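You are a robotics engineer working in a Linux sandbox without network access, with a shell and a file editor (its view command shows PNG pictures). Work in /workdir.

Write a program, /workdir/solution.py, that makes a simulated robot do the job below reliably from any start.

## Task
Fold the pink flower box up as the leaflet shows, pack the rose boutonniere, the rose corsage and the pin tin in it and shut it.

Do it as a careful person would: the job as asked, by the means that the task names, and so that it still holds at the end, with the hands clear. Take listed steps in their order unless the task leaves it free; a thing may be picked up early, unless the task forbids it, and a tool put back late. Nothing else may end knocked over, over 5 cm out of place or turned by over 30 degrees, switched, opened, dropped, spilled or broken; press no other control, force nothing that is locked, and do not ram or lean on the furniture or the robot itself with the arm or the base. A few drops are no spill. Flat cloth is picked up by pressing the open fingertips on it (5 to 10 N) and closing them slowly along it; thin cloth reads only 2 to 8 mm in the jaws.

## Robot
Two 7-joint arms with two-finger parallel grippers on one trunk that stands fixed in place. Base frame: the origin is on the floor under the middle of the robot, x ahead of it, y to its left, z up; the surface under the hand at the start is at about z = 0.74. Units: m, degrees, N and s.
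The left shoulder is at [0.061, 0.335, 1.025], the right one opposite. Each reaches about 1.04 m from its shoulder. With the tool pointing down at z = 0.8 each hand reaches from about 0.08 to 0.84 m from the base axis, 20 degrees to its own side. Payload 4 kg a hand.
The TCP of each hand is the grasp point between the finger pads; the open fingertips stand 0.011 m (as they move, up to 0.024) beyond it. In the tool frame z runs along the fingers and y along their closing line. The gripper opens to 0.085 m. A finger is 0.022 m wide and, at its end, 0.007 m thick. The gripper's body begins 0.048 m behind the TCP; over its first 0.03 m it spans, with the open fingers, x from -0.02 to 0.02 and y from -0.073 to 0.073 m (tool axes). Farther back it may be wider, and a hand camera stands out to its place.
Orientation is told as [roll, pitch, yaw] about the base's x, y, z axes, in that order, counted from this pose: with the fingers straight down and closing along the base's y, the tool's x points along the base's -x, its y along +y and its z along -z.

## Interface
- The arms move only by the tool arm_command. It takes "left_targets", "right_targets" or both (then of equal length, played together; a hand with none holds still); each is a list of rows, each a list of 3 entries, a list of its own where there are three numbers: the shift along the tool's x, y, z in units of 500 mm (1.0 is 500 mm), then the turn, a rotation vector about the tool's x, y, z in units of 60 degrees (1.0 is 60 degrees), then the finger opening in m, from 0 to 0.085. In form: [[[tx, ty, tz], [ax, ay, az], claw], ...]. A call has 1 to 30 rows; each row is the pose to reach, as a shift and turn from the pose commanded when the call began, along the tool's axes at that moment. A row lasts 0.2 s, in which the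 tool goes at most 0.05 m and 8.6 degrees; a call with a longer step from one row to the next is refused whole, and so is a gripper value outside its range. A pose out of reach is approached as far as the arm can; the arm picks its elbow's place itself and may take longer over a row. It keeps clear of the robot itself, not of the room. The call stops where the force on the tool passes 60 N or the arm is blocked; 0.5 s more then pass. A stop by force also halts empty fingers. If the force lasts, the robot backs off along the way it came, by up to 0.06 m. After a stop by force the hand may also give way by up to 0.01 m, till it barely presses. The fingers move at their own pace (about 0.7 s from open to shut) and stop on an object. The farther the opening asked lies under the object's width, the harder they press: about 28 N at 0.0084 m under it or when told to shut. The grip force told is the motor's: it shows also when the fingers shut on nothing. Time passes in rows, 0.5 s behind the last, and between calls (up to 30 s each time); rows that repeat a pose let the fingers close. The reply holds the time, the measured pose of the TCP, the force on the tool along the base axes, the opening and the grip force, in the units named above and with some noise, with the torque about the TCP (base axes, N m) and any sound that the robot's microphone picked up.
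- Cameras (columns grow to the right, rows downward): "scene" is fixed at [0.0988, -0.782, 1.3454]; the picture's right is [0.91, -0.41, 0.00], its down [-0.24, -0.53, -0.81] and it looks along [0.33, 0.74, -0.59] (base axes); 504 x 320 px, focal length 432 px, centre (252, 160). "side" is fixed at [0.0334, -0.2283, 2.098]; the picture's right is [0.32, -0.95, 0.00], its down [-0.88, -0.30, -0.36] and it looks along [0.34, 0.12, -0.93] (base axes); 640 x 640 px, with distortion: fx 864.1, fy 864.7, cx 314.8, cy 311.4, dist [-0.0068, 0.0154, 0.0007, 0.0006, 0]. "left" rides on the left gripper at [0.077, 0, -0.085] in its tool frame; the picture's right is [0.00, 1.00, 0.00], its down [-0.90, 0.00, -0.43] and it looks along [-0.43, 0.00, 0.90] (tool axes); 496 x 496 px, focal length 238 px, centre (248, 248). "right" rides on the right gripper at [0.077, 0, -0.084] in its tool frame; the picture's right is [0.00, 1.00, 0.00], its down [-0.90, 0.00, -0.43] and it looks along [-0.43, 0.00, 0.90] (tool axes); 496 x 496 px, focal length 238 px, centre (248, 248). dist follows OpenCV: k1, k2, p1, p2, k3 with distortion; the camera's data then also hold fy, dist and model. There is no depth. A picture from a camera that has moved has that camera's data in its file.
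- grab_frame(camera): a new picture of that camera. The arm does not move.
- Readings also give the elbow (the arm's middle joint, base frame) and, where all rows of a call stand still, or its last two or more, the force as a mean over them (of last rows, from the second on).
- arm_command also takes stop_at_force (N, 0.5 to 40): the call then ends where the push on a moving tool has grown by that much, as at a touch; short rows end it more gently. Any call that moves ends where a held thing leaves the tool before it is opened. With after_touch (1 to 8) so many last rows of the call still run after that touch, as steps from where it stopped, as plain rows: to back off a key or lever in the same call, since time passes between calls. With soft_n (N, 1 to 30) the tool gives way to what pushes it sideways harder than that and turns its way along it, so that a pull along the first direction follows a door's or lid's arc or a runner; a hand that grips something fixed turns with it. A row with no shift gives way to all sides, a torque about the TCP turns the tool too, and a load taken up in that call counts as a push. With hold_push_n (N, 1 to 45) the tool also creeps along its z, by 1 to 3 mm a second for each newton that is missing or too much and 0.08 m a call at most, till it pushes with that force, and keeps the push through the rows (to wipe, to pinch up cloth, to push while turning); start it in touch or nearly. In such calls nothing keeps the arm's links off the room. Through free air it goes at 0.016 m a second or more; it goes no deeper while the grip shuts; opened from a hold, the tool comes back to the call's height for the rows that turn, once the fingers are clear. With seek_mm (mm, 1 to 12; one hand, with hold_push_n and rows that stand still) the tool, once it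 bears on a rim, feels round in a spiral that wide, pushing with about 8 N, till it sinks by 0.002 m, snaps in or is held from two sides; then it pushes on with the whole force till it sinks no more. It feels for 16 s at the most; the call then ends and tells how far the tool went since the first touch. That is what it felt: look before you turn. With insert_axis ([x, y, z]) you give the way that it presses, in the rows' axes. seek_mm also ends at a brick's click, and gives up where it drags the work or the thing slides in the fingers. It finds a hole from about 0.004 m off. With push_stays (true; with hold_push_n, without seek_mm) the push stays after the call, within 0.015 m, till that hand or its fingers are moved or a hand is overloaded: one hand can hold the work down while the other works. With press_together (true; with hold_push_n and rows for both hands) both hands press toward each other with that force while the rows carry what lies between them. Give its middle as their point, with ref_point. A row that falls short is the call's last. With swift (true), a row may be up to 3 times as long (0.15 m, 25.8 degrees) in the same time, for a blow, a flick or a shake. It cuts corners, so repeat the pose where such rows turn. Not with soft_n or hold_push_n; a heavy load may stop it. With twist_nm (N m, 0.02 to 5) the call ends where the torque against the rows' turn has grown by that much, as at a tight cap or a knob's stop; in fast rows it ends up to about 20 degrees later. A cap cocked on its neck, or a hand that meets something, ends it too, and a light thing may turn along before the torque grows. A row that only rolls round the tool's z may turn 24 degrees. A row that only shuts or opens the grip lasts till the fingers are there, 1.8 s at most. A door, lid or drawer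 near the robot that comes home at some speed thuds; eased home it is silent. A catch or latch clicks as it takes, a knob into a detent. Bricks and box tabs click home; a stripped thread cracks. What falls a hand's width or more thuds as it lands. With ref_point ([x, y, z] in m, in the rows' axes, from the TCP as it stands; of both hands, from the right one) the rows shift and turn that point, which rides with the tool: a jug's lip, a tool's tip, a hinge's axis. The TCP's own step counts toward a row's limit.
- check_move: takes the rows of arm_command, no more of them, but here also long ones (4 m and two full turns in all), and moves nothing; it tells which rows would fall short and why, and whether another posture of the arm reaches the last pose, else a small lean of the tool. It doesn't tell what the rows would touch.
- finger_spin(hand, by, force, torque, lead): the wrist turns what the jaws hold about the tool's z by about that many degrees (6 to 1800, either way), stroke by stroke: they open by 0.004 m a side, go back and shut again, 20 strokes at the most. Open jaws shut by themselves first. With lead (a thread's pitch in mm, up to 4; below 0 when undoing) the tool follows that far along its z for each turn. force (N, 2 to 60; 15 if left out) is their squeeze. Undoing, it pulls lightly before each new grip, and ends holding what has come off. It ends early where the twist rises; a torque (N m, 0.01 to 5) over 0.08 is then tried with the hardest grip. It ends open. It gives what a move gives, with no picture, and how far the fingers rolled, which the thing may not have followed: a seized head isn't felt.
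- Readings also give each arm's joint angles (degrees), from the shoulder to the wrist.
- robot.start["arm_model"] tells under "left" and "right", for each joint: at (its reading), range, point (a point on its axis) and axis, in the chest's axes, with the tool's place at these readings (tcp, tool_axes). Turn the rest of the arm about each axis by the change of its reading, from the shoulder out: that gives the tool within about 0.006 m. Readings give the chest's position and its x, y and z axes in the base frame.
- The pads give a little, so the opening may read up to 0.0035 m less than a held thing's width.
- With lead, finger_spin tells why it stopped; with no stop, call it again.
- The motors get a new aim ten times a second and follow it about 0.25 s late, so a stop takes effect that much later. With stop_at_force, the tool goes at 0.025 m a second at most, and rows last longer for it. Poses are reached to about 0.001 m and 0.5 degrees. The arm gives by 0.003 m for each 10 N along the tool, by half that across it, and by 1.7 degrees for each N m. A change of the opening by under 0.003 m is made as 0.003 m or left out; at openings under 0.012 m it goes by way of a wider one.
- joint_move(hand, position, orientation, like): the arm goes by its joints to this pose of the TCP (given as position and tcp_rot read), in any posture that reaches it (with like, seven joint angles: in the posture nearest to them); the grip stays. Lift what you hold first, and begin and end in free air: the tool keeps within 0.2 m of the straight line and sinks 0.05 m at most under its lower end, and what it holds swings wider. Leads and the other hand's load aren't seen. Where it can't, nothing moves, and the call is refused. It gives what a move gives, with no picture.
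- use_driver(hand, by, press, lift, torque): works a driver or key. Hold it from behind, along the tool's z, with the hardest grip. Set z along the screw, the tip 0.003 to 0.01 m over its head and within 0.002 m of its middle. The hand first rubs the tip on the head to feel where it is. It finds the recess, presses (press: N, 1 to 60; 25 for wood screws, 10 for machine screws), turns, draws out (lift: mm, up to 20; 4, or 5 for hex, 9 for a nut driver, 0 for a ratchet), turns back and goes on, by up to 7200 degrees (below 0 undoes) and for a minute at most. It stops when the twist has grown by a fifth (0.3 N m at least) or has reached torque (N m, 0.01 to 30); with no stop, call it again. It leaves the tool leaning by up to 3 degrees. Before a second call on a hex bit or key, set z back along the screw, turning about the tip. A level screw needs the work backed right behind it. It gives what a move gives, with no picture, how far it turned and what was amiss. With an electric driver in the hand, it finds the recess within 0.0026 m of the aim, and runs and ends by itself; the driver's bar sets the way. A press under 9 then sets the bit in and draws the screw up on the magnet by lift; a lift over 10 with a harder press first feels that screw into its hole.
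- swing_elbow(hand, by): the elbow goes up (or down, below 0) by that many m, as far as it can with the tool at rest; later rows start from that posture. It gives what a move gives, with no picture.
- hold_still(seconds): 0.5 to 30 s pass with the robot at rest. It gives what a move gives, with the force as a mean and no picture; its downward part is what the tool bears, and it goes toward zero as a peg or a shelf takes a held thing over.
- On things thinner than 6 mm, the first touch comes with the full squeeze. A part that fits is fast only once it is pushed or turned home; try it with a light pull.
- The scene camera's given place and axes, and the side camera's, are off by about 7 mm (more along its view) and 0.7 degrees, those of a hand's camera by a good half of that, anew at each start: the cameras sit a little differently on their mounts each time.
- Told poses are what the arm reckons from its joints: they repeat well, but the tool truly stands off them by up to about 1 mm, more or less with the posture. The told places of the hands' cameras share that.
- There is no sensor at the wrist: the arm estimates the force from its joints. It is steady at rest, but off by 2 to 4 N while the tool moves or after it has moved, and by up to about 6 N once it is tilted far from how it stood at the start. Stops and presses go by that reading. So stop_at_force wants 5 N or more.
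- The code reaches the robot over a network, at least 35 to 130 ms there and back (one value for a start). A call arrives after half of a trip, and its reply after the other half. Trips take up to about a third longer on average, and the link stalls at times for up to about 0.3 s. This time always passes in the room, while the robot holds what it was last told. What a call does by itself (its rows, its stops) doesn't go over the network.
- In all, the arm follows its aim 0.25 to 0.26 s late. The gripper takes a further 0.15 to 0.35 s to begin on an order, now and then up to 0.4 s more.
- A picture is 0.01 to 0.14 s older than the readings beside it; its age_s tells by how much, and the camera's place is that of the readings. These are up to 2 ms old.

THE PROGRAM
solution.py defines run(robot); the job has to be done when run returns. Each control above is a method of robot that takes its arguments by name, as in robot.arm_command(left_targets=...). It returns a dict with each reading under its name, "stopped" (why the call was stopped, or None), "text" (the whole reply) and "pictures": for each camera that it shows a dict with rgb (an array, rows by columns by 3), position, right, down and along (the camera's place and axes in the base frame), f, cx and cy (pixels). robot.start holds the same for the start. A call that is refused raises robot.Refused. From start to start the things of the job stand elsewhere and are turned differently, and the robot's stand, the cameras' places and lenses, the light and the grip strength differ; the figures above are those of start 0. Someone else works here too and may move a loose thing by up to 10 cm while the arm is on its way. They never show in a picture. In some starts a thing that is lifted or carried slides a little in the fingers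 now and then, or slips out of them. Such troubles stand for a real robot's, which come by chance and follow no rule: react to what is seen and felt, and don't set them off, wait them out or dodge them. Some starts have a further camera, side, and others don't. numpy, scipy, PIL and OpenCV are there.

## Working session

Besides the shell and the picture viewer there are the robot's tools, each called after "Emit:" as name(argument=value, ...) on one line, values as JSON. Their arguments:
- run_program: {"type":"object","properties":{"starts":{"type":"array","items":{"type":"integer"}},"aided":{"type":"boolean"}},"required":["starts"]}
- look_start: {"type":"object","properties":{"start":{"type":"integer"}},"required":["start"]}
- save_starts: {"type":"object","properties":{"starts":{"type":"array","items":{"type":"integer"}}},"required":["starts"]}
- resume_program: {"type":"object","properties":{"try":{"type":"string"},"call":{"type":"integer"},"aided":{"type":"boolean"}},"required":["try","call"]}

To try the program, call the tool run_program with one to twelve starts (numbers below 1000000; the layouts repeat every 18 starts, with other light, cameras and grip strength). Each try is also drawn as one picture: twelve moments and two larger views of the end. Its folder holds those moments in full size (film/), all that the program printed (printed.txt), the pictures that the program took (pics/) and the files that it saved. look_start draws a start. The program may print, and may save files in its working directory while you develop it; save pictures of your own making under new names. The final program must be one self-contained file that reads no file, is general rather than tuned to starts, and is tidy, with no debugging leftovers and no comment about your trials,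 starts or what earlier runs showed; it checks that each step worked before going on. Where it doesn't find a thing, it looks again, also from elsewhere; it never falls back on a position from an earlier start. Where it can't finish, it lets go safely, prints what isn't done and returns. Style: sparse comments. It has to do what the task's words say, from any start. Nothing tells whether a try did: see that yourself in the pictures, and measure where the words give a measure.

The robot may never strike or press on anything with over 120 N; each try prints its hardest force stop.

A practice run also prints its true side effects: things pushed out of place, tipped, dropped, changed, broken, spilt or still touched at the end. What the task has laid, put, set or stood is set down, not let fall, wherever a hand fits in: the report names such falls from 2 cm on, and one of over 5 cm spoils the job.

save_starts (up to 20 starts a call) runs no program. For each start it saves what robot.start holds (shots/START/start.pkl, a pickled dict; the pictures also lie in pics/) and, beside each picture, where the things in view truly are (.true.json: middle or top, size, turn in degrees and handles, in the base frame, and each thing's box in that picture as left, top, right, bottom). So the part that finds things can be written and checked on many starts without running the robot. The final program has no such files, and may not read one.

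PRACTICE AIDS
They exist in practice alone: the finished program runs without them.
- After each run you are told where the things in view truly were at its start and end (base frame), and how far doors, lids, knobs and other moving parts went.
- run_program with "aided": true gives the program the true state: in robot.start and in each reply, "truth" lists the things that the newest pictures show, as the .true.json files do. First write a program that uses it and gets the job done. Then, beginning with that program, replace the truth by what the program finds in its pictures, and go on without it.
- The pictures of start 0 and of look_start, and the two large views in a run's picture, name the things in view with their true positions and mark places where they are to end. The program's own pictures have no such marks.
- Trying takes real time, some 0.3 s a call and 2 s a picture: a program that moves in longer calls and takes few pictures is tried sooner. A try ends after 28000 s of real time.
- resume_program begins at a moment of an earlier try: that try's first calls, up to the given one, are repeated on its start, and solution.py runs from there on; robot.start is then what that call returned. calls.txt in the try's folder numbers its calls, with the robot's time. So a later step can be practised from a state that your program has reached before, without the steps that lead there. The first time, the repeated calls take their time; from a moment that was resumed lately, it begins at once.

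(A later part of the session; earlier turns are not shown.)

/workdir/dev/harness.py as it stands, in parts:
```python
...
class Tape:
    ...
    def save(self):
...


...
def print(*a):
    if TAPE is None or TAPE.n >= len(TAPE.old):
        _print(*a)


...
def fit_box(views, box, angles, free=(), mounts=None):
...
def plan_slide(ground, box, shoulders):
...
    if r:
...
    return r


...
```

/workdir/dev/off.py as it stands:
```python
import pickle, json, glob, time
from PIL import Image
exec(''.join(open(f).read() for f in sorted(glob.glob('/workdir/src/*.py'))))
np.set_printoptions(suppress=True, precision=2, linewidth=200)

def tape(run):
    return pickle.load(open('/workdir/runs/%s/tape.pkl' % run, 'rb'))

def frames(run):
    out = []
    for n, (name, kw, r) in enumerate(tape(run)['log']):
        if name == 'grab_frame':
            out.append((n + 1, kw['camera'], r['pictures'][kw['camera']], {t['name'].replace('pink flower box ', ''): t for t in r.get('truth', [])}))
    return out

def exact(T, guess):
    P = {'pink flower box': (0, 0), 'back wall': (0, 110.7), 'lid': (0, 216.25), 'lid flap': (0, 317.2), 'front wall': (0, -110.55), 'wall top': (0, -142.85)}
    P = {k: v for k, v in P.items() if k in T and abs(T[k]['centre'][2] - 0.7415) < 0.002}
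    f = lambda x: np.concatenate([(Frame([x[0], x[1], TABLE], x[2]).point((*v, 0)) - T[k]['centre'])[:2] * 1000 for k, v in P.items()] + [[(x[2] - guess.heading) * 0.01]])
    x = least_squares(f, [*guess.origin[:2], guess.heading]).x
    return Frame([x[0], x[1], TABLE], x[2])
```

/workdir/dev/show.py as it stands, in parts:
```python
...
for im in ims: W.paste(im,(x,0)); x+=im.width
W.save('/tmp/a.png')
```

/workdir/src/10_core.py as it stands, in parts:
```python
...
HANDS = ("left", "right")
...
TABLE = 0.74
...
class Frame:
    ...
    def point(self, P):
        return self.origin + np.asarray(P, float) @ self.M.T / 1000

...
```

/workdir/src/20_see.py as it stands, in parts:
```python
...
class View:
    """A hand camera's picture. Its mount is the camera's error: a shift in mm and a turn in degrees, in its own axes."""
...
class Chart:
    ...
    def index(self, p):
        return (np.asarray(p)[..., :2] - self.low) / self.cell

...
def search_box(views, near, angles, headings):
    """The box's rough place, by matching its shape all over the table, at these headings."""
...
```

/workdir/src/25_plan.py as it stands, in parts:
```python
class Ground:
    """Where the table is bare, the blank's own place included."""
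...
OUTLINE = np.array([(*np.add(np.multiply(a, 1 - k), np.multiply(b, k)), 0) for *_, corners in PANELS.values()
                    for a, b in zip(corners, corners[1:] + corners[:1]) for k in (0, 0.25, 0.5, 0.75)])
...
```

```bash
        return min(poses, key=lambda pose: abs(chain.strain(*pose[:2])))

    def lead(self, hand, y, z, lean):
        """The same on the box's middle line, placed by the fingertips' leading edge."""
        return self.finger(hand, np.array([0, y + 11 * self.end(hand) * cos(lean), z - 11 * sin(lean)]), lean)

    def lengthwise(self, y, z, lean=0.0, gap=0.0):
        """The front hand with its jaws closing along the box, placed by the leading finger's outer corner."""
        u = np.array([0, cos(lean), sin(lean)])
        return self.box.pose(np.array([0, y, z]) - u * (gap / 2 + FINGER), [0, sin(lean), -cos(lean)], AHEAD, gap / 1000)

    def astride(self, y, z, lean, gap):
        """The same, placed by the trailing finger's inner corner."""
        return self.lengthwise(y + (gap + FINGER) * cos(lean), z + (gap + FINGER) * sin(lean), lean, gap)

    def tip(self, hand, commanded=False):
        p, R = self.arms.cmd[hand] if commanded else self.arms.pose(hand)
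        return self.box.local(p + R[:, 2] * tip_length(self.arms.claw[hand]))

    def force(self, hand):
        return self.box.M.T @ (self.arms.force(hand) - self.bias[hand])

    def tare(self, hand):
        self.bias[hand] = self.arms.force(hand)

    def nudge(self, hand, by, step=0.004):
        self.arms.shift(hand, self.box.M @ np.asarray(by, float) / 1000, step, rest=2)

    def bear(self, hand, want):
        for _ in range(4):
            miss = self.force(hand) - want
            if np.abs(miss).max() < 2.5:
                break
            self.nudge(hand, np.clip(miss * [0.7, 0.7, 0.5], -8, 8))

    def rise(self, hand, z):
        height = self.tip(hand, True)[2]
        if height < z:
            self.arms.lift(hand, self.arms.cmd[hand][0][2] + (z - height) / 1000)

    def land(self, hand, pose_at):
        """Brings the fingertips down beside the card, till they just touch the table."""
        self.arms.move({hand: [pose_at(200), pose_at(40)]})
        self.arms.move({hand: [pose_at(4)]}, rest=2, stop_at_force=9)
        self.tare(hand)
        self.nudge(hand, (0, 0, -4.5))
        for _ in range(4):
            if self.force(hand)[2] > 1.5:
                return
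            self.nudge(hand, (0, 0, -1))
        self.arms.move({hand: [pose_at(0.5)]}, rest=2)

    def push_edge(self, hand, inward, newtons, farthest):
        """Pushes on till the card pushes back this hard; tells whether it did within so many mm."""
        start = self.tip(hand)
        for _ in range(12):
            miss = newtons + self.force(hand) @ inward
            if miss < 1.5:
                return True
            if (self.tip(hand) - start) @ inward > farthest:
                break
            self.nudge(hand, inward * min(0.6 * miss, 7.0))
        return False

    def ready(self, hand):
        """Lifts a hand off the box, to where its camera looks along it."""
        if self.holding and self.holding[0] == hand:
            self.holding = None
        self.rise(hand, 90)
        self.rise(hand, 200)
        p, R, _ = self.finger(hand, (0, -130, 200) if hand == self.front else (0, 300, 230), 20)
        self.arms.travel(hand, p, R)
        if self.arms.claw[hand] and hand != self.carrier:
            self.arms.grip(hand, 0)

    def hands_off(self):
        if self.holding:
            self.ready(self.holding[0])

    def hold(self, hand, y, want):
        """Presses the card down on its middle line with this force."""
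        if self.holding != (hand, y):
            self.hands_off()
            self.ready(other(hand))
            self.arms.travel(hand, *self.finger(hand, (0, y, 200), 20)[:2])
            self.arms.move({hand: [self.finger(hand, (0, y, 90), 20)]}, rest=1)
            self.locate(*HANDS)
            self.arms.move({hand: [self.finger(hand, (0, y, 70), 20), self.finger(hand, (0, y, 12), 20)]}, rest=2, stop_at_force=9)
            self.tare(hand)
            self.nudge(hand, (0, 0, -9))
            self.holding = hand, y
            self.bear(hand, want)
            self.locate(other(hand))
            if np.linalg.norm(self.tip(hand)[:2] - (0, y)) > 10:
                raise Trouble("the box has moved")
        self.bear(hand, want)

    def withdraw(self):
        """Backs both hands off along their fingers and lifts them well over the box."""
        self.holding = None
        for hand in HANDS:
            p, R = self.arms.cmd[hand]
            if p[2] < TABLE + 0.24:
                self.arms.move({hand: [(self.arms.chain[hand].within(p - 0.07 * R[:, 2], R), R, self.arms.claw[hand])]})
                self.arms.lift(hand, max(TABLE + 0.26, self.arms.cmd[hand][0][2]))

    def look(self, hand):
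        return View(self.arms.robot.grab_frame(camera=hand)["pictures"][hand], hand, self.mounts)

    def survey(self, lookout, go=None):
        x, y, tilt = lookout
        A = self.arms
        for hand in sorted(HANDS, key=lambda h: A.cmd[h][0][1] * A.chain[h].side):
            (go or A.travel)(hand, np.array([x, y * A.chain[hand].side, HIGH]), aim([sin(tilt), 0, -cos(tilt)], AHEAD))
            if A.claw[hand] and hand != self.carrier:
                A.grip(hand, 0)
        return [self.look(hand) for hand in HANDS]

    def fit(self, views, box, angles):
        loose = [name for name in angles if name in ("back", "lid", "flap") or name[0] in ("side", "wing")]
        return fit_box(views, box, angles, loose)

    def locate(self, *hands):
        views = [self.look(hand) for hand in hands]
        box, angles, found = self.fit(views, self.box, self.angles)
        if found < 0.6:
            raise Trouble("the box isn't seen where it should be")
        self.box, self.angles = box, angles
        return views

    def find_box(self):
        """Looks for the box all over the table, as it was last seen or as the work in hand would leave it."""
        near, headings = (self.box.origin, self.box.heading + np.arange(-36, 37, 6)) if self.box else ((0.5, 0, TABLE), range(0, 360, 6))
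        for lookout in LOOKOUTS:
            views = self.survey(lookout)
            states = [self.angles] + ([{**self.angles, **self.coming}] if self.coming else [])
            box, angles, found = max((self.fit(views, search_box(views, near, a, headings), a) for a in states), key=lambda fit: fit[2])
            if found > 0.5:
                self.box, self.angles = box, angles
                return views
        raise Trouble("the box isn't to be seen")
E
cat > src/40_fold.py <<'E'


class Job(Bench):
    def steps(self):
        steps = [("finding the blank", self.find_blank), ("laying the blank within reach", self.lay_blank)]
        steps += [("folding a side up", partial(self.fold_side, s)) for s in (-1, 1)]
        steps += [("folding an ear in", partial(self.fold_ear, s, e)) for e in (-1, 1) for s in (1, -1)]
        steps += [("raising the front wall", self.raise_front), ("locking the front wall", self.lock_front)]
        steps += [("creasing the back wall", self.tip_tray)]
        steps += [("folding a lid wing", partial(self.fold_wing, s)) for s in (-1, 1)]
        steps += [("folding the lid flap", self.fold_flap), ("standing the box on its floor", self.lower_tray)]
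        steps += [("packing the " + item.name, partial(self.pack, item)) for item in ITEMS]
        return steps + [("shutting the lid", self.shut)]

    def attempt(self, name, step):
        self.coming = None
        for again in range(4):
            try:
                if again:
                    self.withdraw()
                    if self.ground:
                        self.find_box()
                step()
                return True
            except (Trouble, self.arms.robot.Refused) as trouble:
                print("Trouble in %s: %s" % (name, trouble))
        return False

    def find_blank(self):
        """Finds the blank, and from its outline how the hands' cameras sit on their mounts."""
        A = self.arms
        self.box = None
        for hand in HANDS:
            A.lift(hand, HIGH)
        views = self.survey(LOOKOUTS[1], A.swing) + self.find_box()
        x, y, _ = self.box.point((0, 70, 0))
        for hand in HANDS:
            home, side = A.cmd[hand], A.chain[hand].side
            A.travel(hand, np.array([min(x, 0.58) - 0.04, side * max(side * y, -0.05), TABLE + 0.24]), aim([sin(10), 0, -cos(10)], AHEAD))
            views.append(self.look(hand))
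            A.travel(hand, *home)
        for hand in HANDS:
            self.ready(hand)
        views += [self.look(hand) for hand in HANDS]
        self.box, _, found = fit_box(views, self.box, {}, mounts=self.mounts)
        if found < 0.9:
            raise Trouble("the pictures of the blank don't agree")
        self.ground = Ground(views, self.box)

    def lay_blank(self):
        """Slides the blank, caught between fingertips in two of its notches, to where the hands can work on it."""
        A, F, B = self.arms, self.front, self.back

        def cage(places, z):
            return {F: [self.finger(F, (93, -152, z), box=box) for box in places],
                    B: [box.pose((-119, 148, z), -UP, AHEAD) for box in places]}

        def plan():
            return plan_slide(self.ground, self.box, [A.chain[F].shoulder, A.chain[B].shoulder])

        for z in (1.2, 0.6, 0.0):
            if not plan():
                return
            for hand, (pose,) in cage([self.box], 200).items():
                A.travel(hand, A.chain[hand].within(*pose[:2]), pose[1])
            A.move(cage([self.box], 90), rest=1)
            self.locate(F, B)
            way = [self.box] + plan()
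            A.move(cage(way[:1], 30))
            A.move(cage(way[:1], z), rest=1, stop_at_force=9)
            A.move(cage(way, z), rest=1)
            A.move(cage(way[-1:], 60))
            self.box = way[-1]
            self.ready(F)
            self.ready(B)
            self.locate(F, B)

    def confirm(self, hand, name, angle, slack):
        """Looks whether a panel has stayed folded."""
        self.ready(hand)
        view, angles = self.look(hand), {**self.angles, name: angle}
        box, fitted, found = self.fit([view], self.box, angles)
        if found < 0.5 or view.shows_out(box, angles, name, slack):
            raise Trouble("the card hasn't stayed folded")
        self.box, self.angles = box, fitted

    def fold_panel(self, hand, name, width, lift_at, bend_at, angle):
        """Lifts a flat panel by friction on its edge, gets under it and bends it far enough for the crease to set."""
        A, e = self.arms, self.end(hand)
        out, hinge = np.array([*PANELS[name][1], 0.0]), PANELS[name][2]

        def at(d, z, place, lean=0.0):
            tip = out * (d + FINGER) + UP * z
            if out[0]:
                return self.finger(hand, tip + ALONG * place, lean)
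            return self.box.pose(tip, [0, -e * sin(lean), -cos(lean)], AHEAD)

        def bent(a, clear=0.0):
            r = 0.7 * width
            return at(hinge + 2 + r * cos(a) + 1.5 * sin(a) + clear, 1.5 + r * sin(a) - 1.5 * cos(a), bend_at, 20)

        self.land(hand, lambda z: at(hinge + width + 5, z, lift_at))
        if self.push_edge(hand, -out, 14, 13):
            real, cmd = self.tip(hand), self.tip(hand, True)
            give, hinge = (real - cmd) @ out, real @ out - FINGER - width
            low = min(cmd[2], real[2]) - 11 * np.linalg.norm(A.cmd[hand][1][:2, 2])
            A.move({hand: [at(hinge + (width - give) * cos(a) + 1.5 * sin(a), low + (width - 0.7 * give) * sin(a), lift_at) for a in range(5, 56, 5)]})
            A.move({hand: [at(hinge + width - 5, 42, lift_at), at(hinge + width + 14, 30, bend_at, 20)]}, step=0.015)
        A.move({hand: [at(hinge + width + 10, 6, bend_at, 20)]}, step=0.015)
        A.move({hand: [at(hinge + 5 + width * cos(a), max(6, width * sin(a) - 17), bend_at, 20) for a in range(25, 86, 5)]})
        A.move({hand: [bent(a) for a in np.linspace(95, angle, 6)]}, step=0.008, turn=4)
        A.robot.hold_still(seconds=7)
        A.move({hand: [bent((angle + 90) / 2), bent(90), bent(80, 22)]}, step=0.01)

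    def fold_side(self, s):
        self.hold(self.back, 5, (-6 * s, 0, 30))
        self.fold_panel(self.front, ("side", s), WALL, 0, -45, 154)
        self.confirm(self.front, ("side", s), 85, 30)

    def fold_ear(self, s, e):
        A, hand = self.arms, self.front if e < 0 else self.back
        self.hold(other(hand), -5 * e, (0, 0, 18))

        def at(a, r, face, out=0.0, z=27):
            x = HALF_X + 3 - r * sin(a) + (1.5 + out) * cos(a) + FINGER * face
            y = EAR_Y + r * cos(a) + (1.5 + out) * sin(a) + 11 * cos(20)
            return self.finger(hand, np.array([s * x, e * y, z]), 20)

        way = [at(a, 40, 1) for a in range(0, 91, 10)] + [at(a, r, -1) for a, r in zip(np.linspace(100, 145, 6), np.linspace(30, 47, 6))]
        A.move({hand: [at(-12, 42, 1, 16, z) for z in (120, 27)]})
        A.move({hand: way}, step=0.008)
        A.robot.hold_still(seconds=6)
        A.move({hand: [at(125, 49, -1), at(105, 50, -1), at(85, 50, -1, 12)]}, step=0.012)
        self.confirm(hand, ("ear", s, e), 83, 15)

    def raise_front(self):
        """Creases the front wall and its two inner panels by sweeping them over the box's floor."""
        A, F, at = self.arms, self.front, self.lengthwise
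        self.hold(self.back, 35, (0, 4, 25))
        self.land(F, lambda z: at(-207, z))
        if self.push_edge(F, ALONG, 10, 13):
            real, cmd = self.tip(F), self.tip(F, True)
            reach = -HALF_Y - cmd[1] - FINGER
            A.move({F: [at(-HALF_Y - (reach - a / 4) * cos(a), min(cmd[2], real[2]) + reach * sin(a)) for a in (3, 6, 10, 15, 20, 24, 28)]}, rest=10)
            A.move({F: [at(-198, 36), at(-214, 25)]}, step=0.01)
        A.move({F: [at(-211, 2)]}, step=0.01, rest=2)
        self.tare(F)
        self.push_edge(F, ALONG, 6, 20)
        for point in (-192, 20), (-175, 44), (-153, 65, 10), (-126, 80, 25), (-97, 86, 35), (-68, 82, 25), (-49, 63, 10):
            A.move({F: [at(*point)]}, step=0.008, turn=4)
        A.robot.hold_still(seconds=5)
        A.move({F: [at(-68, 85, 25), at(-105, 100, 35), at(-160, 100, 45)]}, step=0.015)
        self.angles.update(top=30, inner=10)
        self.confirm(F, "front", 55, 0)

    def lock_front(self):
        """Rolls the inner wall down over the ears with the open jaws and pinches its tabs into their slots."""
        A, F = self.arms, self.front
        self.hold(self.back, 35, (0, 4, 25))
        A.clicks = 0
        A.move({F: [self.lengthwise(-160, 180, 20), self.lengthwise(-170, 130, 45)]})
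        try:
            for point in ((-165, 60, 60, 85), (-128, 38, 60, 85), (-105, 44, 60, 85), (-84, 47, 60, 85), (-84, 47, 60, 44), (-84, 47, 45, 44),
                          (-84, 47, 45, 38), (-84, 46, 25, 38), (-84, 46, 25, 33), (-84, 42, 8, 33), (-84, 42, 8, 27), (-84, 32, 0, 27),
                          (-84, 20, 0, 28), (-84, 22, 0, 28), (-84, 21, 0, 20), (-84, 24, 0, 14), (-84, 26, 0, 10), (-84, 26, 0, 2), (-84, 26, 0, 30)):
                A.move({F: [self.astride(*point)]}, step=0.008, turn=4, rest=3)
        except Trouble:
            A.grip(F, min(OPEN, A.gap(F) + 0.02))
            raise
        self.rise(F, 90)
        A.grip(F, 0)
        A.move({F: [self.finger(F, (0, -78, z)) for z in (90, 66)]}, rest=2)
        self.tare(F)
        self.nudge(F, (0, 0, -6))
        self.bear(F, (0, 0, 12))
        if A.clicks < 2 and self.force(F)[2] < 8:
            raise Trouble("the tabs haven't gone home")
        self.angles.update({name: 90 for name in (("side", -1), ("side", 1), ("ear", -1, -1), ("ear", 1, -1))}, top=80, inner=100)
        self.confirm(F, "front", 90, 50)

    def tip_tray(self):
        """Creases the back wall by tipping the tray over onto the lid; it stays tipped, and the lid lies flat."""
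        if self.angles.get("tipped"):
            return
        A, F = self.arms, self.front
        self.coming = {"back": 38, "tipped": True}
        self.hold(self.back, 255, (0, 4, 28))
        A.move({F: [self.lead(F, -95, 90, 35), self.lead(F, -90, 50, 35)]}, rest=2)
        self.tare(F)
        if not self.push_edge(F, ALONG, 4, 30):
            raise Trouble("the front wall wasn't felt")
        y, z = self.tip(F, True)[1] + 11 * cos(35) - HALF_Y, 48.5

        def arc(a, out=0):
            return self.lead(F, HALF_Y + (y - out) * cos(a) + z * sin(a), 1.5 - (y - out) * sin(a) + z * cos(a), max(0, 35 - a / 2))

        A.move({F: [arc(a) for a in np.arange(3, 91, 3)]})
        A.robot.hold_still(seconds=6)
        A.move({F: [arc(a) for a in range(85, 44, -5)] + [arc(42, 25)]})
        self.ready(F)
        view = self.look(F)
        box, angles, found = self.fit([view], self.box, {**self.angles, **self.coming})
        if found < 0.5 or angles["back"] < 25:
            raise Trouble("the tray hasn't stayed tipped")
        self.box, self.angles = box, angles

    def fold_wing(self, s):
        hand = self.front if s < 0 else self.back
        e = self.end(hand)
        self.hold(other(hand), 232.5 - 22.5 * e, (-6 * s, 0, 30))
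        self.fold_panel(hand, ("wing", s), WING, 232.5 - 17.5 * e, 232.5 + 22.5 * e, 147)
        self.confirm(hand, ("wing", s), 86, 30)

    def fold_flap(self):
        self.hold(self.front, 210, (0, -6, 30))
        self.fold_panel(self.back, "flap", FLAP, 0, 0, 116)
        self.confirm(self.back, "flap", 64, 0)

    def lower_tray(self):
        """Takes the lid up by its flap, so that the tray comes down on its floor again."""
        if not self.angles["tipped"]:
            return
        A, B = self.arms, self.back
        self.coming = {"tipped": False}
        self.hands_off()
        self.ready(B)
        self.locate(*HANDS)

        def flap(turn, gap, r=24):
            y, z, a = FLAP_Y - HALF_Y + r * cos(64), r * sin(64), 64 + turn
            return self.box.pose((0, HALF_Y + y * cos(turn) - z * sin(turn), 1.5 + y * sin(turn) + z * cos(turn)), [0, -cos(a), -sin(a)], AHEAD, gap)

        A.travel(B, *flap(0, 0, 130)[:2])
        A.grip(B, 0.03)
        A.move({B: [flap(0, 0.03)]}, step=0.015)
        try:
            A.grip(B, 0)
            A.move({B: [flap(turn, 0) for turn in np.linspace(2.5, 50, 20)]}, rest=1)
        finally:
            A.grip(B, 0.03)
        A.move({B: [flap(50, 0.03, 100)]})
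        self.ready(B)
        box, angles, found = self.fit([self.look(hand) for hand in HANDS], self.box, {**self.angles, **self.coming})
        if found < 0.6:
            raise Trouble("the tray doesn't stand on its floor")
        self.box, self.angles = box, angles

    def find_item(self, item):
        for lookout in LOOKOUTS:
            spots = [spot for view in self.survey(lookout) for spot in spot_items(view, self.box, self.angles, item)]
            if spots:
                return min(spots, key=lambda spot: np.linalg.norm(spot[0] - self.box.origin))
        raise Trouble("the %s isn't to be seen" % item.name)

    def grasp(self, hand, item, spot, axis):
        """The best pose for gripping an item, and whether the camera then stands over its head."""
        chain, options = self.arms.chain[hand], []
        outward = unit((spot - chain.shoulder) * (1, 1, 0))
        for turn in range(0, 360, 30 if item.round else 180):
            camera = rot(UP, turn) @ (outward if item.round else axis)
            for lean in sorted(range(-30, 31), key=abs):
                R = aim(outward * sin(lean) - UP * cos(lean), camera)
                p = spot + UP * (item.grip_at / 1000 + item.width / 2000 * abs(R[2, 1]) + 0.011 * abs(R[2, 0])) - R[:, 2] * tip_length(item.width / 1000)
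                if not chain.strain(p, R) and not chain.strain(p + 0.11 * UP, R):
                    break
            cramped = max(0, 30 - self.ground.room(spot + 0.09 * camera))
            options.append((abs(chain.roll(p, R)) + 300 * abs(R[2, 1]) + 2 * cramped, p, R, turn == 0))
        return min(options, key=lambda option: option[0])[1:]

    def pick(self, item):
        A = self.arms
        spot, axis = self.find_item(item)
        hand = HANDS[int(spot[1] < 0)]
        A.grip(hand, item.approach / 1000)
        p, R, _ = self.grasp(hand, item, spot, axis)
        A.travel(hand, A.chain[hand].within(p + 0.22 * UP, R), R)
        for _ in range(5):
            A.travel(hand, p + 0.11 * UP, R)
            spots = spot_items(self.look(hand), self.box, self.angles, item)
            if not spots:
                break
            aimed, (spot, axis) = (p, R), min(spots, key=lambda new: np.linalg.norm(new[0] - spot))
            p, R, headward = self.grasp(hand, item, spot, axis)
            if np.linalg.norm(p - aimed[0]) < 0.012 and R[:, 0] @ aimed[1][:, 0] > cos(35):
                A.move({hand: [(p + 0.04 * UP, R, A.claw[hand])]})
                A.move({hand: [(p, R, A.claw[hand])]}, rest=1, stop_at_force=9)
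                A.grip(hand, (item.width - 9) / 1000)
                if abs(A.gap(hand) * 1000 - item.width) > 6:
                    A.grip(hand, item.approach / 1000)
                    raise Trouble("the %s isn't rightly in the jaws" % item.name)
                self.carrier, self.headward = hand, headward
                return
        raise Trouble("the %s isn't where it was" % item.name)

    def carries(self, item):
        return self.carrier and self.arms.gap(self.carrier) * 1000 > item.width - 6.5

    def pack(self, item):
        if not self.carries(item):
            self.carrier = None
            self.pick(item)
        A, hand = self.arms, self.carrier
        camera = -ALONG if self.headward or not item.from_tail else ALONG

        def over(z):
            return (*self.box.pose((*item.place, z), -UP, camera, item.width / 1000)[:2], A.claw[hand])

        height = 90 if self.tip(hand)[1] < 60 else 215
        self.rise(hand, 40)
        self.rise(hand, height)
        A.travel(hand, *over(height)[:2])
        A.move({hand: [over(110)]}, rest=1)
        self.locate(*HANDS)
        if not self.carries(item):
            raise Trouble("the %s has slipped out" % item.name)
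        A.move({hand: [over(80), over(68)]})
        A.move({hand: [over(CARD + item.grip_at + 0.5)]}, rest=1, touch=True, stop_at_force=7)
        if self.tip(hand)[2] > CARD + item.grip_at + 15:
            raise Trouble("the %s has met something on its way down" % item.name)
        A.grip(hand, (item.width + 10) / 1000)
        self.carrier = None
        self.rise(hand, 120)
        self.look(hand)
        self.rise(hand, 215)

    def shut(self):
        """One hand folds the lid over while the other stops the box, tucks the flap in and presses the lid down."""
        A, F, B = self.arms, self.front, self.back
        self.coming = {"back": 55, "lid": 55}
        self.ready(F)
        self.ready(B)
        self.locate(F, B)

        def on_lid(wall, slope, r, lean, clear=0.0):
            y, z, off = HALF_Y + (LID_Y - HALF_Y) * cos(wall), 1.5 + (LID_Y - HALF_Y) * sin(wall), 1.5 + clear
            return self.lead(B, y + r * cos(slope) + off * sin(slope), z + r * sin(slope) - off * cos(slope), lean)

        A.move({B: [self.lead(B, 300, 200, 30), self.lead(B, 290, 125, 58), on_lid(39, 39, 120, 58, 14)]})
        A.move({F: [self.lead(F, *point) for point in ((-100, 130, 40), (-95, 48, 40), (-84, 48, 40))]}, step=0.02, rest=2)
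        A.move({B: [on_lid(*point) for point in ((55, 58, 110, 55), (68, 76, 60, 50), (80, 92, 38, 50), (88, 112, 36, 45), (89, 130, 36, 35),
                                                 (89, 140, 36, 25), (89, 150, 36, 18), (89, 160, 36, 12), (89, 164, 36, 10))]}, step=0.008, turn=4, rest=1)
        A.move({F: [self.lead(F, -112, 60, 35), self.lead(F, -112, 108, 20)]}, step=0.012)
        for y, z in (-87, 101), (-77, 92), (-66, 87), (-66, 76), (-70, 66):
            A.move({F: [self.lead(F, y, z, 20)]}, step=0.006, rest=1)
        A.move({F: [self.lead(F, y, z, 20) for y, z in ((-90, 70), (-90, 125), (-54, 125))]}, step=0.012)
        self.tare(F)
        A.move({F: [self.lead(F, -54, 69, 20)]}, step=0.006, rest=2)
        self.bear(F, (0, 0, 15))
        A.robot.hold_still(seconds=10)
        down = self.tip(F)[2] < 67
        self.rise(F, 130)
        self.rise(B, 130)
        self.ready(F)
        self.ready(B)
        box, angles, found = self.fit([self.look(F), self.look(B)], self.box, {**self.angles, "back": 88, "lid": 90, "flap": 90})
        if not down or found < 0.6 or angles["back"] + angles["lid"] < 170:
            raise Trouble("the lid hasn't stayed shut")

    def let_go(self):
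        A = self.arms
        try:
            if self.carrier:
                p, R = A.cmd[self.carrier]
                A.move({self.carrier: [(np.array([p[0], p[1], TABLE + 0.026]), R, A.claw[self.carrier])]}, touch=True, stop_at_force=7)
                A.grip(self.carrier, min(OPEN, A.gap(self.carrier) + 0.012))
            self.withdraw()
        except (Trouble, A.robot.Refused) as trouble:
            print("Trouble in letting go:", trouble)


def run(robot):
    job = Job(robot)
    steps = job.steps()
    for n, (name, step) in enumerate(steps):
        if not job.attempt(name, step):
            job.let_go()
            print("Not done: " + ", ".join(dict.fromkeys(name for name, _ in steps[n:])))
            return
    print("The box is folded, packed and shut.")
E
cat > dev/harness.py <<'E'


import pickle, os


class Tape:
    def __init__(self, robot, resume):
        self.robot, self.log, self.old, self.n = robot, [], [], 0
        self.Refused = robot.Refused
        self.start = robot.start
        self.T = {}
        if resume:
            d = pickle.load(open('/workdir/runs/%s/tape.pkl' % resume[0], 'rb'))
            self.start, self.old = d['start'], d['log'][:resume[1]]

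    def __getattr__(self, name):
        def call(**kw):
            if self.n < len(self.old):
                nm, okw, r = self.old[self.n]
                if nm != name or str(okw)[:4000] != str(kw)[:4000]:
                    if not getattr(Tape, 'warned', 0) or nm != name:
                        _print('TAPE MISMATCH at', self.n + 1, nm, name, 'of', len(self.old)); Tape.warned = 1
            else:
                try:
                    r = getattr(self.robot, name)(**kw)
                except self.Refused as e:
                    r = ('refused', str(e))
            self.n += 1
            self.log.append((name, kw, r))
            if isinstance(r, tuple):
                print('REFUSED', name, r[1][:300])
                raise self.Refused(r[1])
            if name == 'grab_frame':
                for t in r.get('truth', []):
                    self.T[t['name'].replace('pink flower box ', '')] = dict(t, call=self.n)
            extra = [l[:170] for l in r['text'].split('\n') if not l.startswith(('stops so far', 't:', 'left_', 'right_', 'chest')) and 'joints allow' not in l and l.strip() not in ('', 'taken')]
            if extra and name != 'check_move':
                print('  #%d' % self.n, *extra)
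            return r
        return call

    def save(self):
        pickle.dump({'start': self.start, 'log': self.log, 'fits': FITS}, open('tape.pkl', 'wb'))


_print = print
TAPE = None
FITS = []


def print(*a):
    if TAPE is None or TAPE.n >= len(TAPE.old):
        _print(*a)


def short(n):
    return n if n == 'lid' else ''.join(w[0] for w in n.split())


def fresh(k):
    return {n: t for n, t in TAPE.T.items() if t['call'] > TAPE.n - k}


def tell(box, k=2):
    T = fresh(k)
    b = T.get('pink flower box')
    s = ' '.join('%s=%.0f' % (short(n), t['now']) for n, t in sorted(T.items()) if abs(t.get('now', 0)) > 1.5)
    if b:
        s += ' | off %s %.1f t%s' % (np.round(box.local(b['centre'])[:2], 1), (b['yaw'] + 90 - box.heading + 90) % 180 - 90, b['tilt'])
    return s


def say(job, tag, hands=HANDS):
    A = job.arms
    print('#%d' % TAPE.n, tag, *['%s %s F%s g%.1f' % (h[0], np.round(job.tip(h), 1), np.round(job.box.M.T @ A.force(h), 1), A.gap(h) * 1000) for h in hands])


def peek(job, *cams):
    for c in cams or ('side',):
        try:
            TAPE.grab_frame(camera=c)
        except TAPE.Refused:
            pass
    print('   #%d T' % TAPE.n, tell(job.box, len(cams) or 1))


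_fit_box = fit_box


def fit_box(views, box, angles, free=(), mounts=None):
    r = _fit_box(views, box, angles, free, mounts)
    FITS.append((TAPE.n, len(views), box.origin, box.heading, angles, free, r[0].origin, r[0].heading, r[1], r[2], dict(views[0].mounts)))
    print('  #%d fit%d %.2f' % (TAPE.n, len(views), r[2]), np.round(r[0].origin[:2], 3), '%.1f' % r[0].heading,
          *['%s=%.0f' % (n if isinstance(n, str) else n[0][0] + '-+'[n[1] > 0], r[1][n]) for n in free], '| T', tell(r[0], min(2, len(views))),
          *([np.round(m, 1) for m in mounts.values()] if mounts else []))
    return r


_spot_items = spot_items


def spot_items(view, box, angles, item):
    r = _spot_items(view, box, angles, item)
    t = TAPE.T.get(item.name)
    if r:
        print('  #%d spot' % TAPE.n, view.hand, *['%s %.0f' % (np.round(p[:2], 3), bearing(a)) for p, a in r], '| T', t and (t['centre'], t['yaw'], t['tilt']))
    return r


_plan_slide = plan_slide


def plan_slide(ground, box, shoulders):
    r = _plan_slide(ground, box, shoulders)
    if r:
        print('  plan', np.round(r[-1].origin[:2], 3), r[-1].heading, len(r), 'edge %.3f' % ground.edge)
    return r


_attempt = Job.attempt


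def attempt(self, name, step):
    print('#%d t=%.0f' % (TAPE.n, self.arms.last['t']), name)
    ok = _attempt(self, name, step)
    if name.startswith(('packing', 'shutting')):
        print('   items', *['%s %s t%s' % (i.name[5:9], np.round(self.box.local(TAPE.T[i.name]['centre'])), TAPE.T[i.name]['tilt']) for i in ITEMS if i.name in fresh(4)])
    if STOP and name.startswith(STOP):
        raise SystemExit
    return ok


Job.attempt = attempt
_run = run


def run(robot):
    global TAPE
    np.set_printoptions(suppress=True, linewidth=200)
    TAPE = Tape(robot, RESUME)
    try:
        _run(TAPE)
    except SystemExit:
        pass
    finally:
        TAPE.save()
E
cat > build.sh <<'E'
#!/bin/bash
# usage: [STOP=prefix] build.sh [run_dir call]   |   build.sh final
cd /workdir
if [ "$1" = final ]; then cat src/*.py > solution.py; else
if [ -n "$1" ]; then R="('$1', $2)"; else R=None; fi
{ cat src/*.py; echo; echo "RESUME = $R"; echo "STOP = '$STOP'"; cat dev/harness.py; cat dev/patch.py 2>/dev/null; } > solution.py
fi
python3 -c "import ast;ast.parse(open('solution.py').read())"
E
STOP="laying" ./build.sh; python3 -m pyflakes solution.py 2>&1 | head; wc solution.py
```

```text
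/dev/vda        252G  2.8G   79G   4% /
python3.13: No module named pyflakes
 1246  7090 57301 solution.py
```

```bash
cd /workdir; wc src/*; cat > dev/t3.py <<'E'
exec(open('dev/off.py').read())
for run in ('030_start14','030_start16'):
    fr=[f for f in frames(run) if f[1] in HANDS][:6]
    mounts={h:np.zeros(6) for h in HANDS}
    views=[View(p,c,mounts) for n,c,p,T in fr]
    t=time.time(); box=search_box(views[:2],(0.5,0,TABLE),{},range(0,360,6)); print(time.time()-t)
    box,_,f=fit_box(views[:2],box,{}); print(f)
    box,_,f=fit_box(views,box,{},mounts=mounts); print(box.origin,box.heading,f,time.time()-t)
    g=Ground(views,box); print(g.edge,time.time()-t)
    sh=[np.array([0.061,-0.335,1.025]),np.array([0.061,0.335,1.025])][::int(np.sign(box.heading))]
    way=plan_slide(g,box,sh); print(len(way),way and (way[-1].origin,way[-1].heading),time.time()-t)
    im=cv2.cvtColor(np.uint8(np.clip(g.distance*4,0,255)),cv2.COLOR_GRAY2RGB)
    for b,c in ((box,(255,0,0)),(way[-1],(0,160,0))):
        for p in g.chart.index(b.point(OUTLINE)): cv2.circle(im,tuple(np.int32(p)),1,c,-1)
    Image.fromarray(im.transpose(1,0,2)[::-1,::-1]).save('/tmp/%s.png'%run)
W=Image.new('RGB',(1000,350)); W.paste(Image.open('/tmp/030_start14.png'),(0,0)); W.paste(Image.open('/tmp/030_start16.png'),(500,0)); W.save('/tmp/a.png')
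E
python3 dev/t3.py
```

```text
  266  1380 10805 src/10_core.py
  216  1463 11570 src/20_see.py
   59   463  3477 src/25_plan.py
  177   913  7833 src/30_bench.py
  379  2311 18852 src/40_fold.py
 1097  6530 52537 total
0.11993265151977539
0.8372093023255814
[ 0.58 -0.06  0.74] 113.39919126331199 0.998274374460742 0.5306110382080078
0.29200000000000037 0.5975749492645264
29 (array([ 0.45, -0.06,  0.74]), np.float64(90.0)) 0.6891622543334961
0.12547683715820312
0.6062176165803109
[0.53 0.23 0.74] -116.82408873169399 0.9935275080906149 0.5607588291168213
0.3440000000000004 0.6044015884399414
27 (array([0.45, 0.11, 0.74]), np.float64(-102.0)) 0.6816630363464355
```

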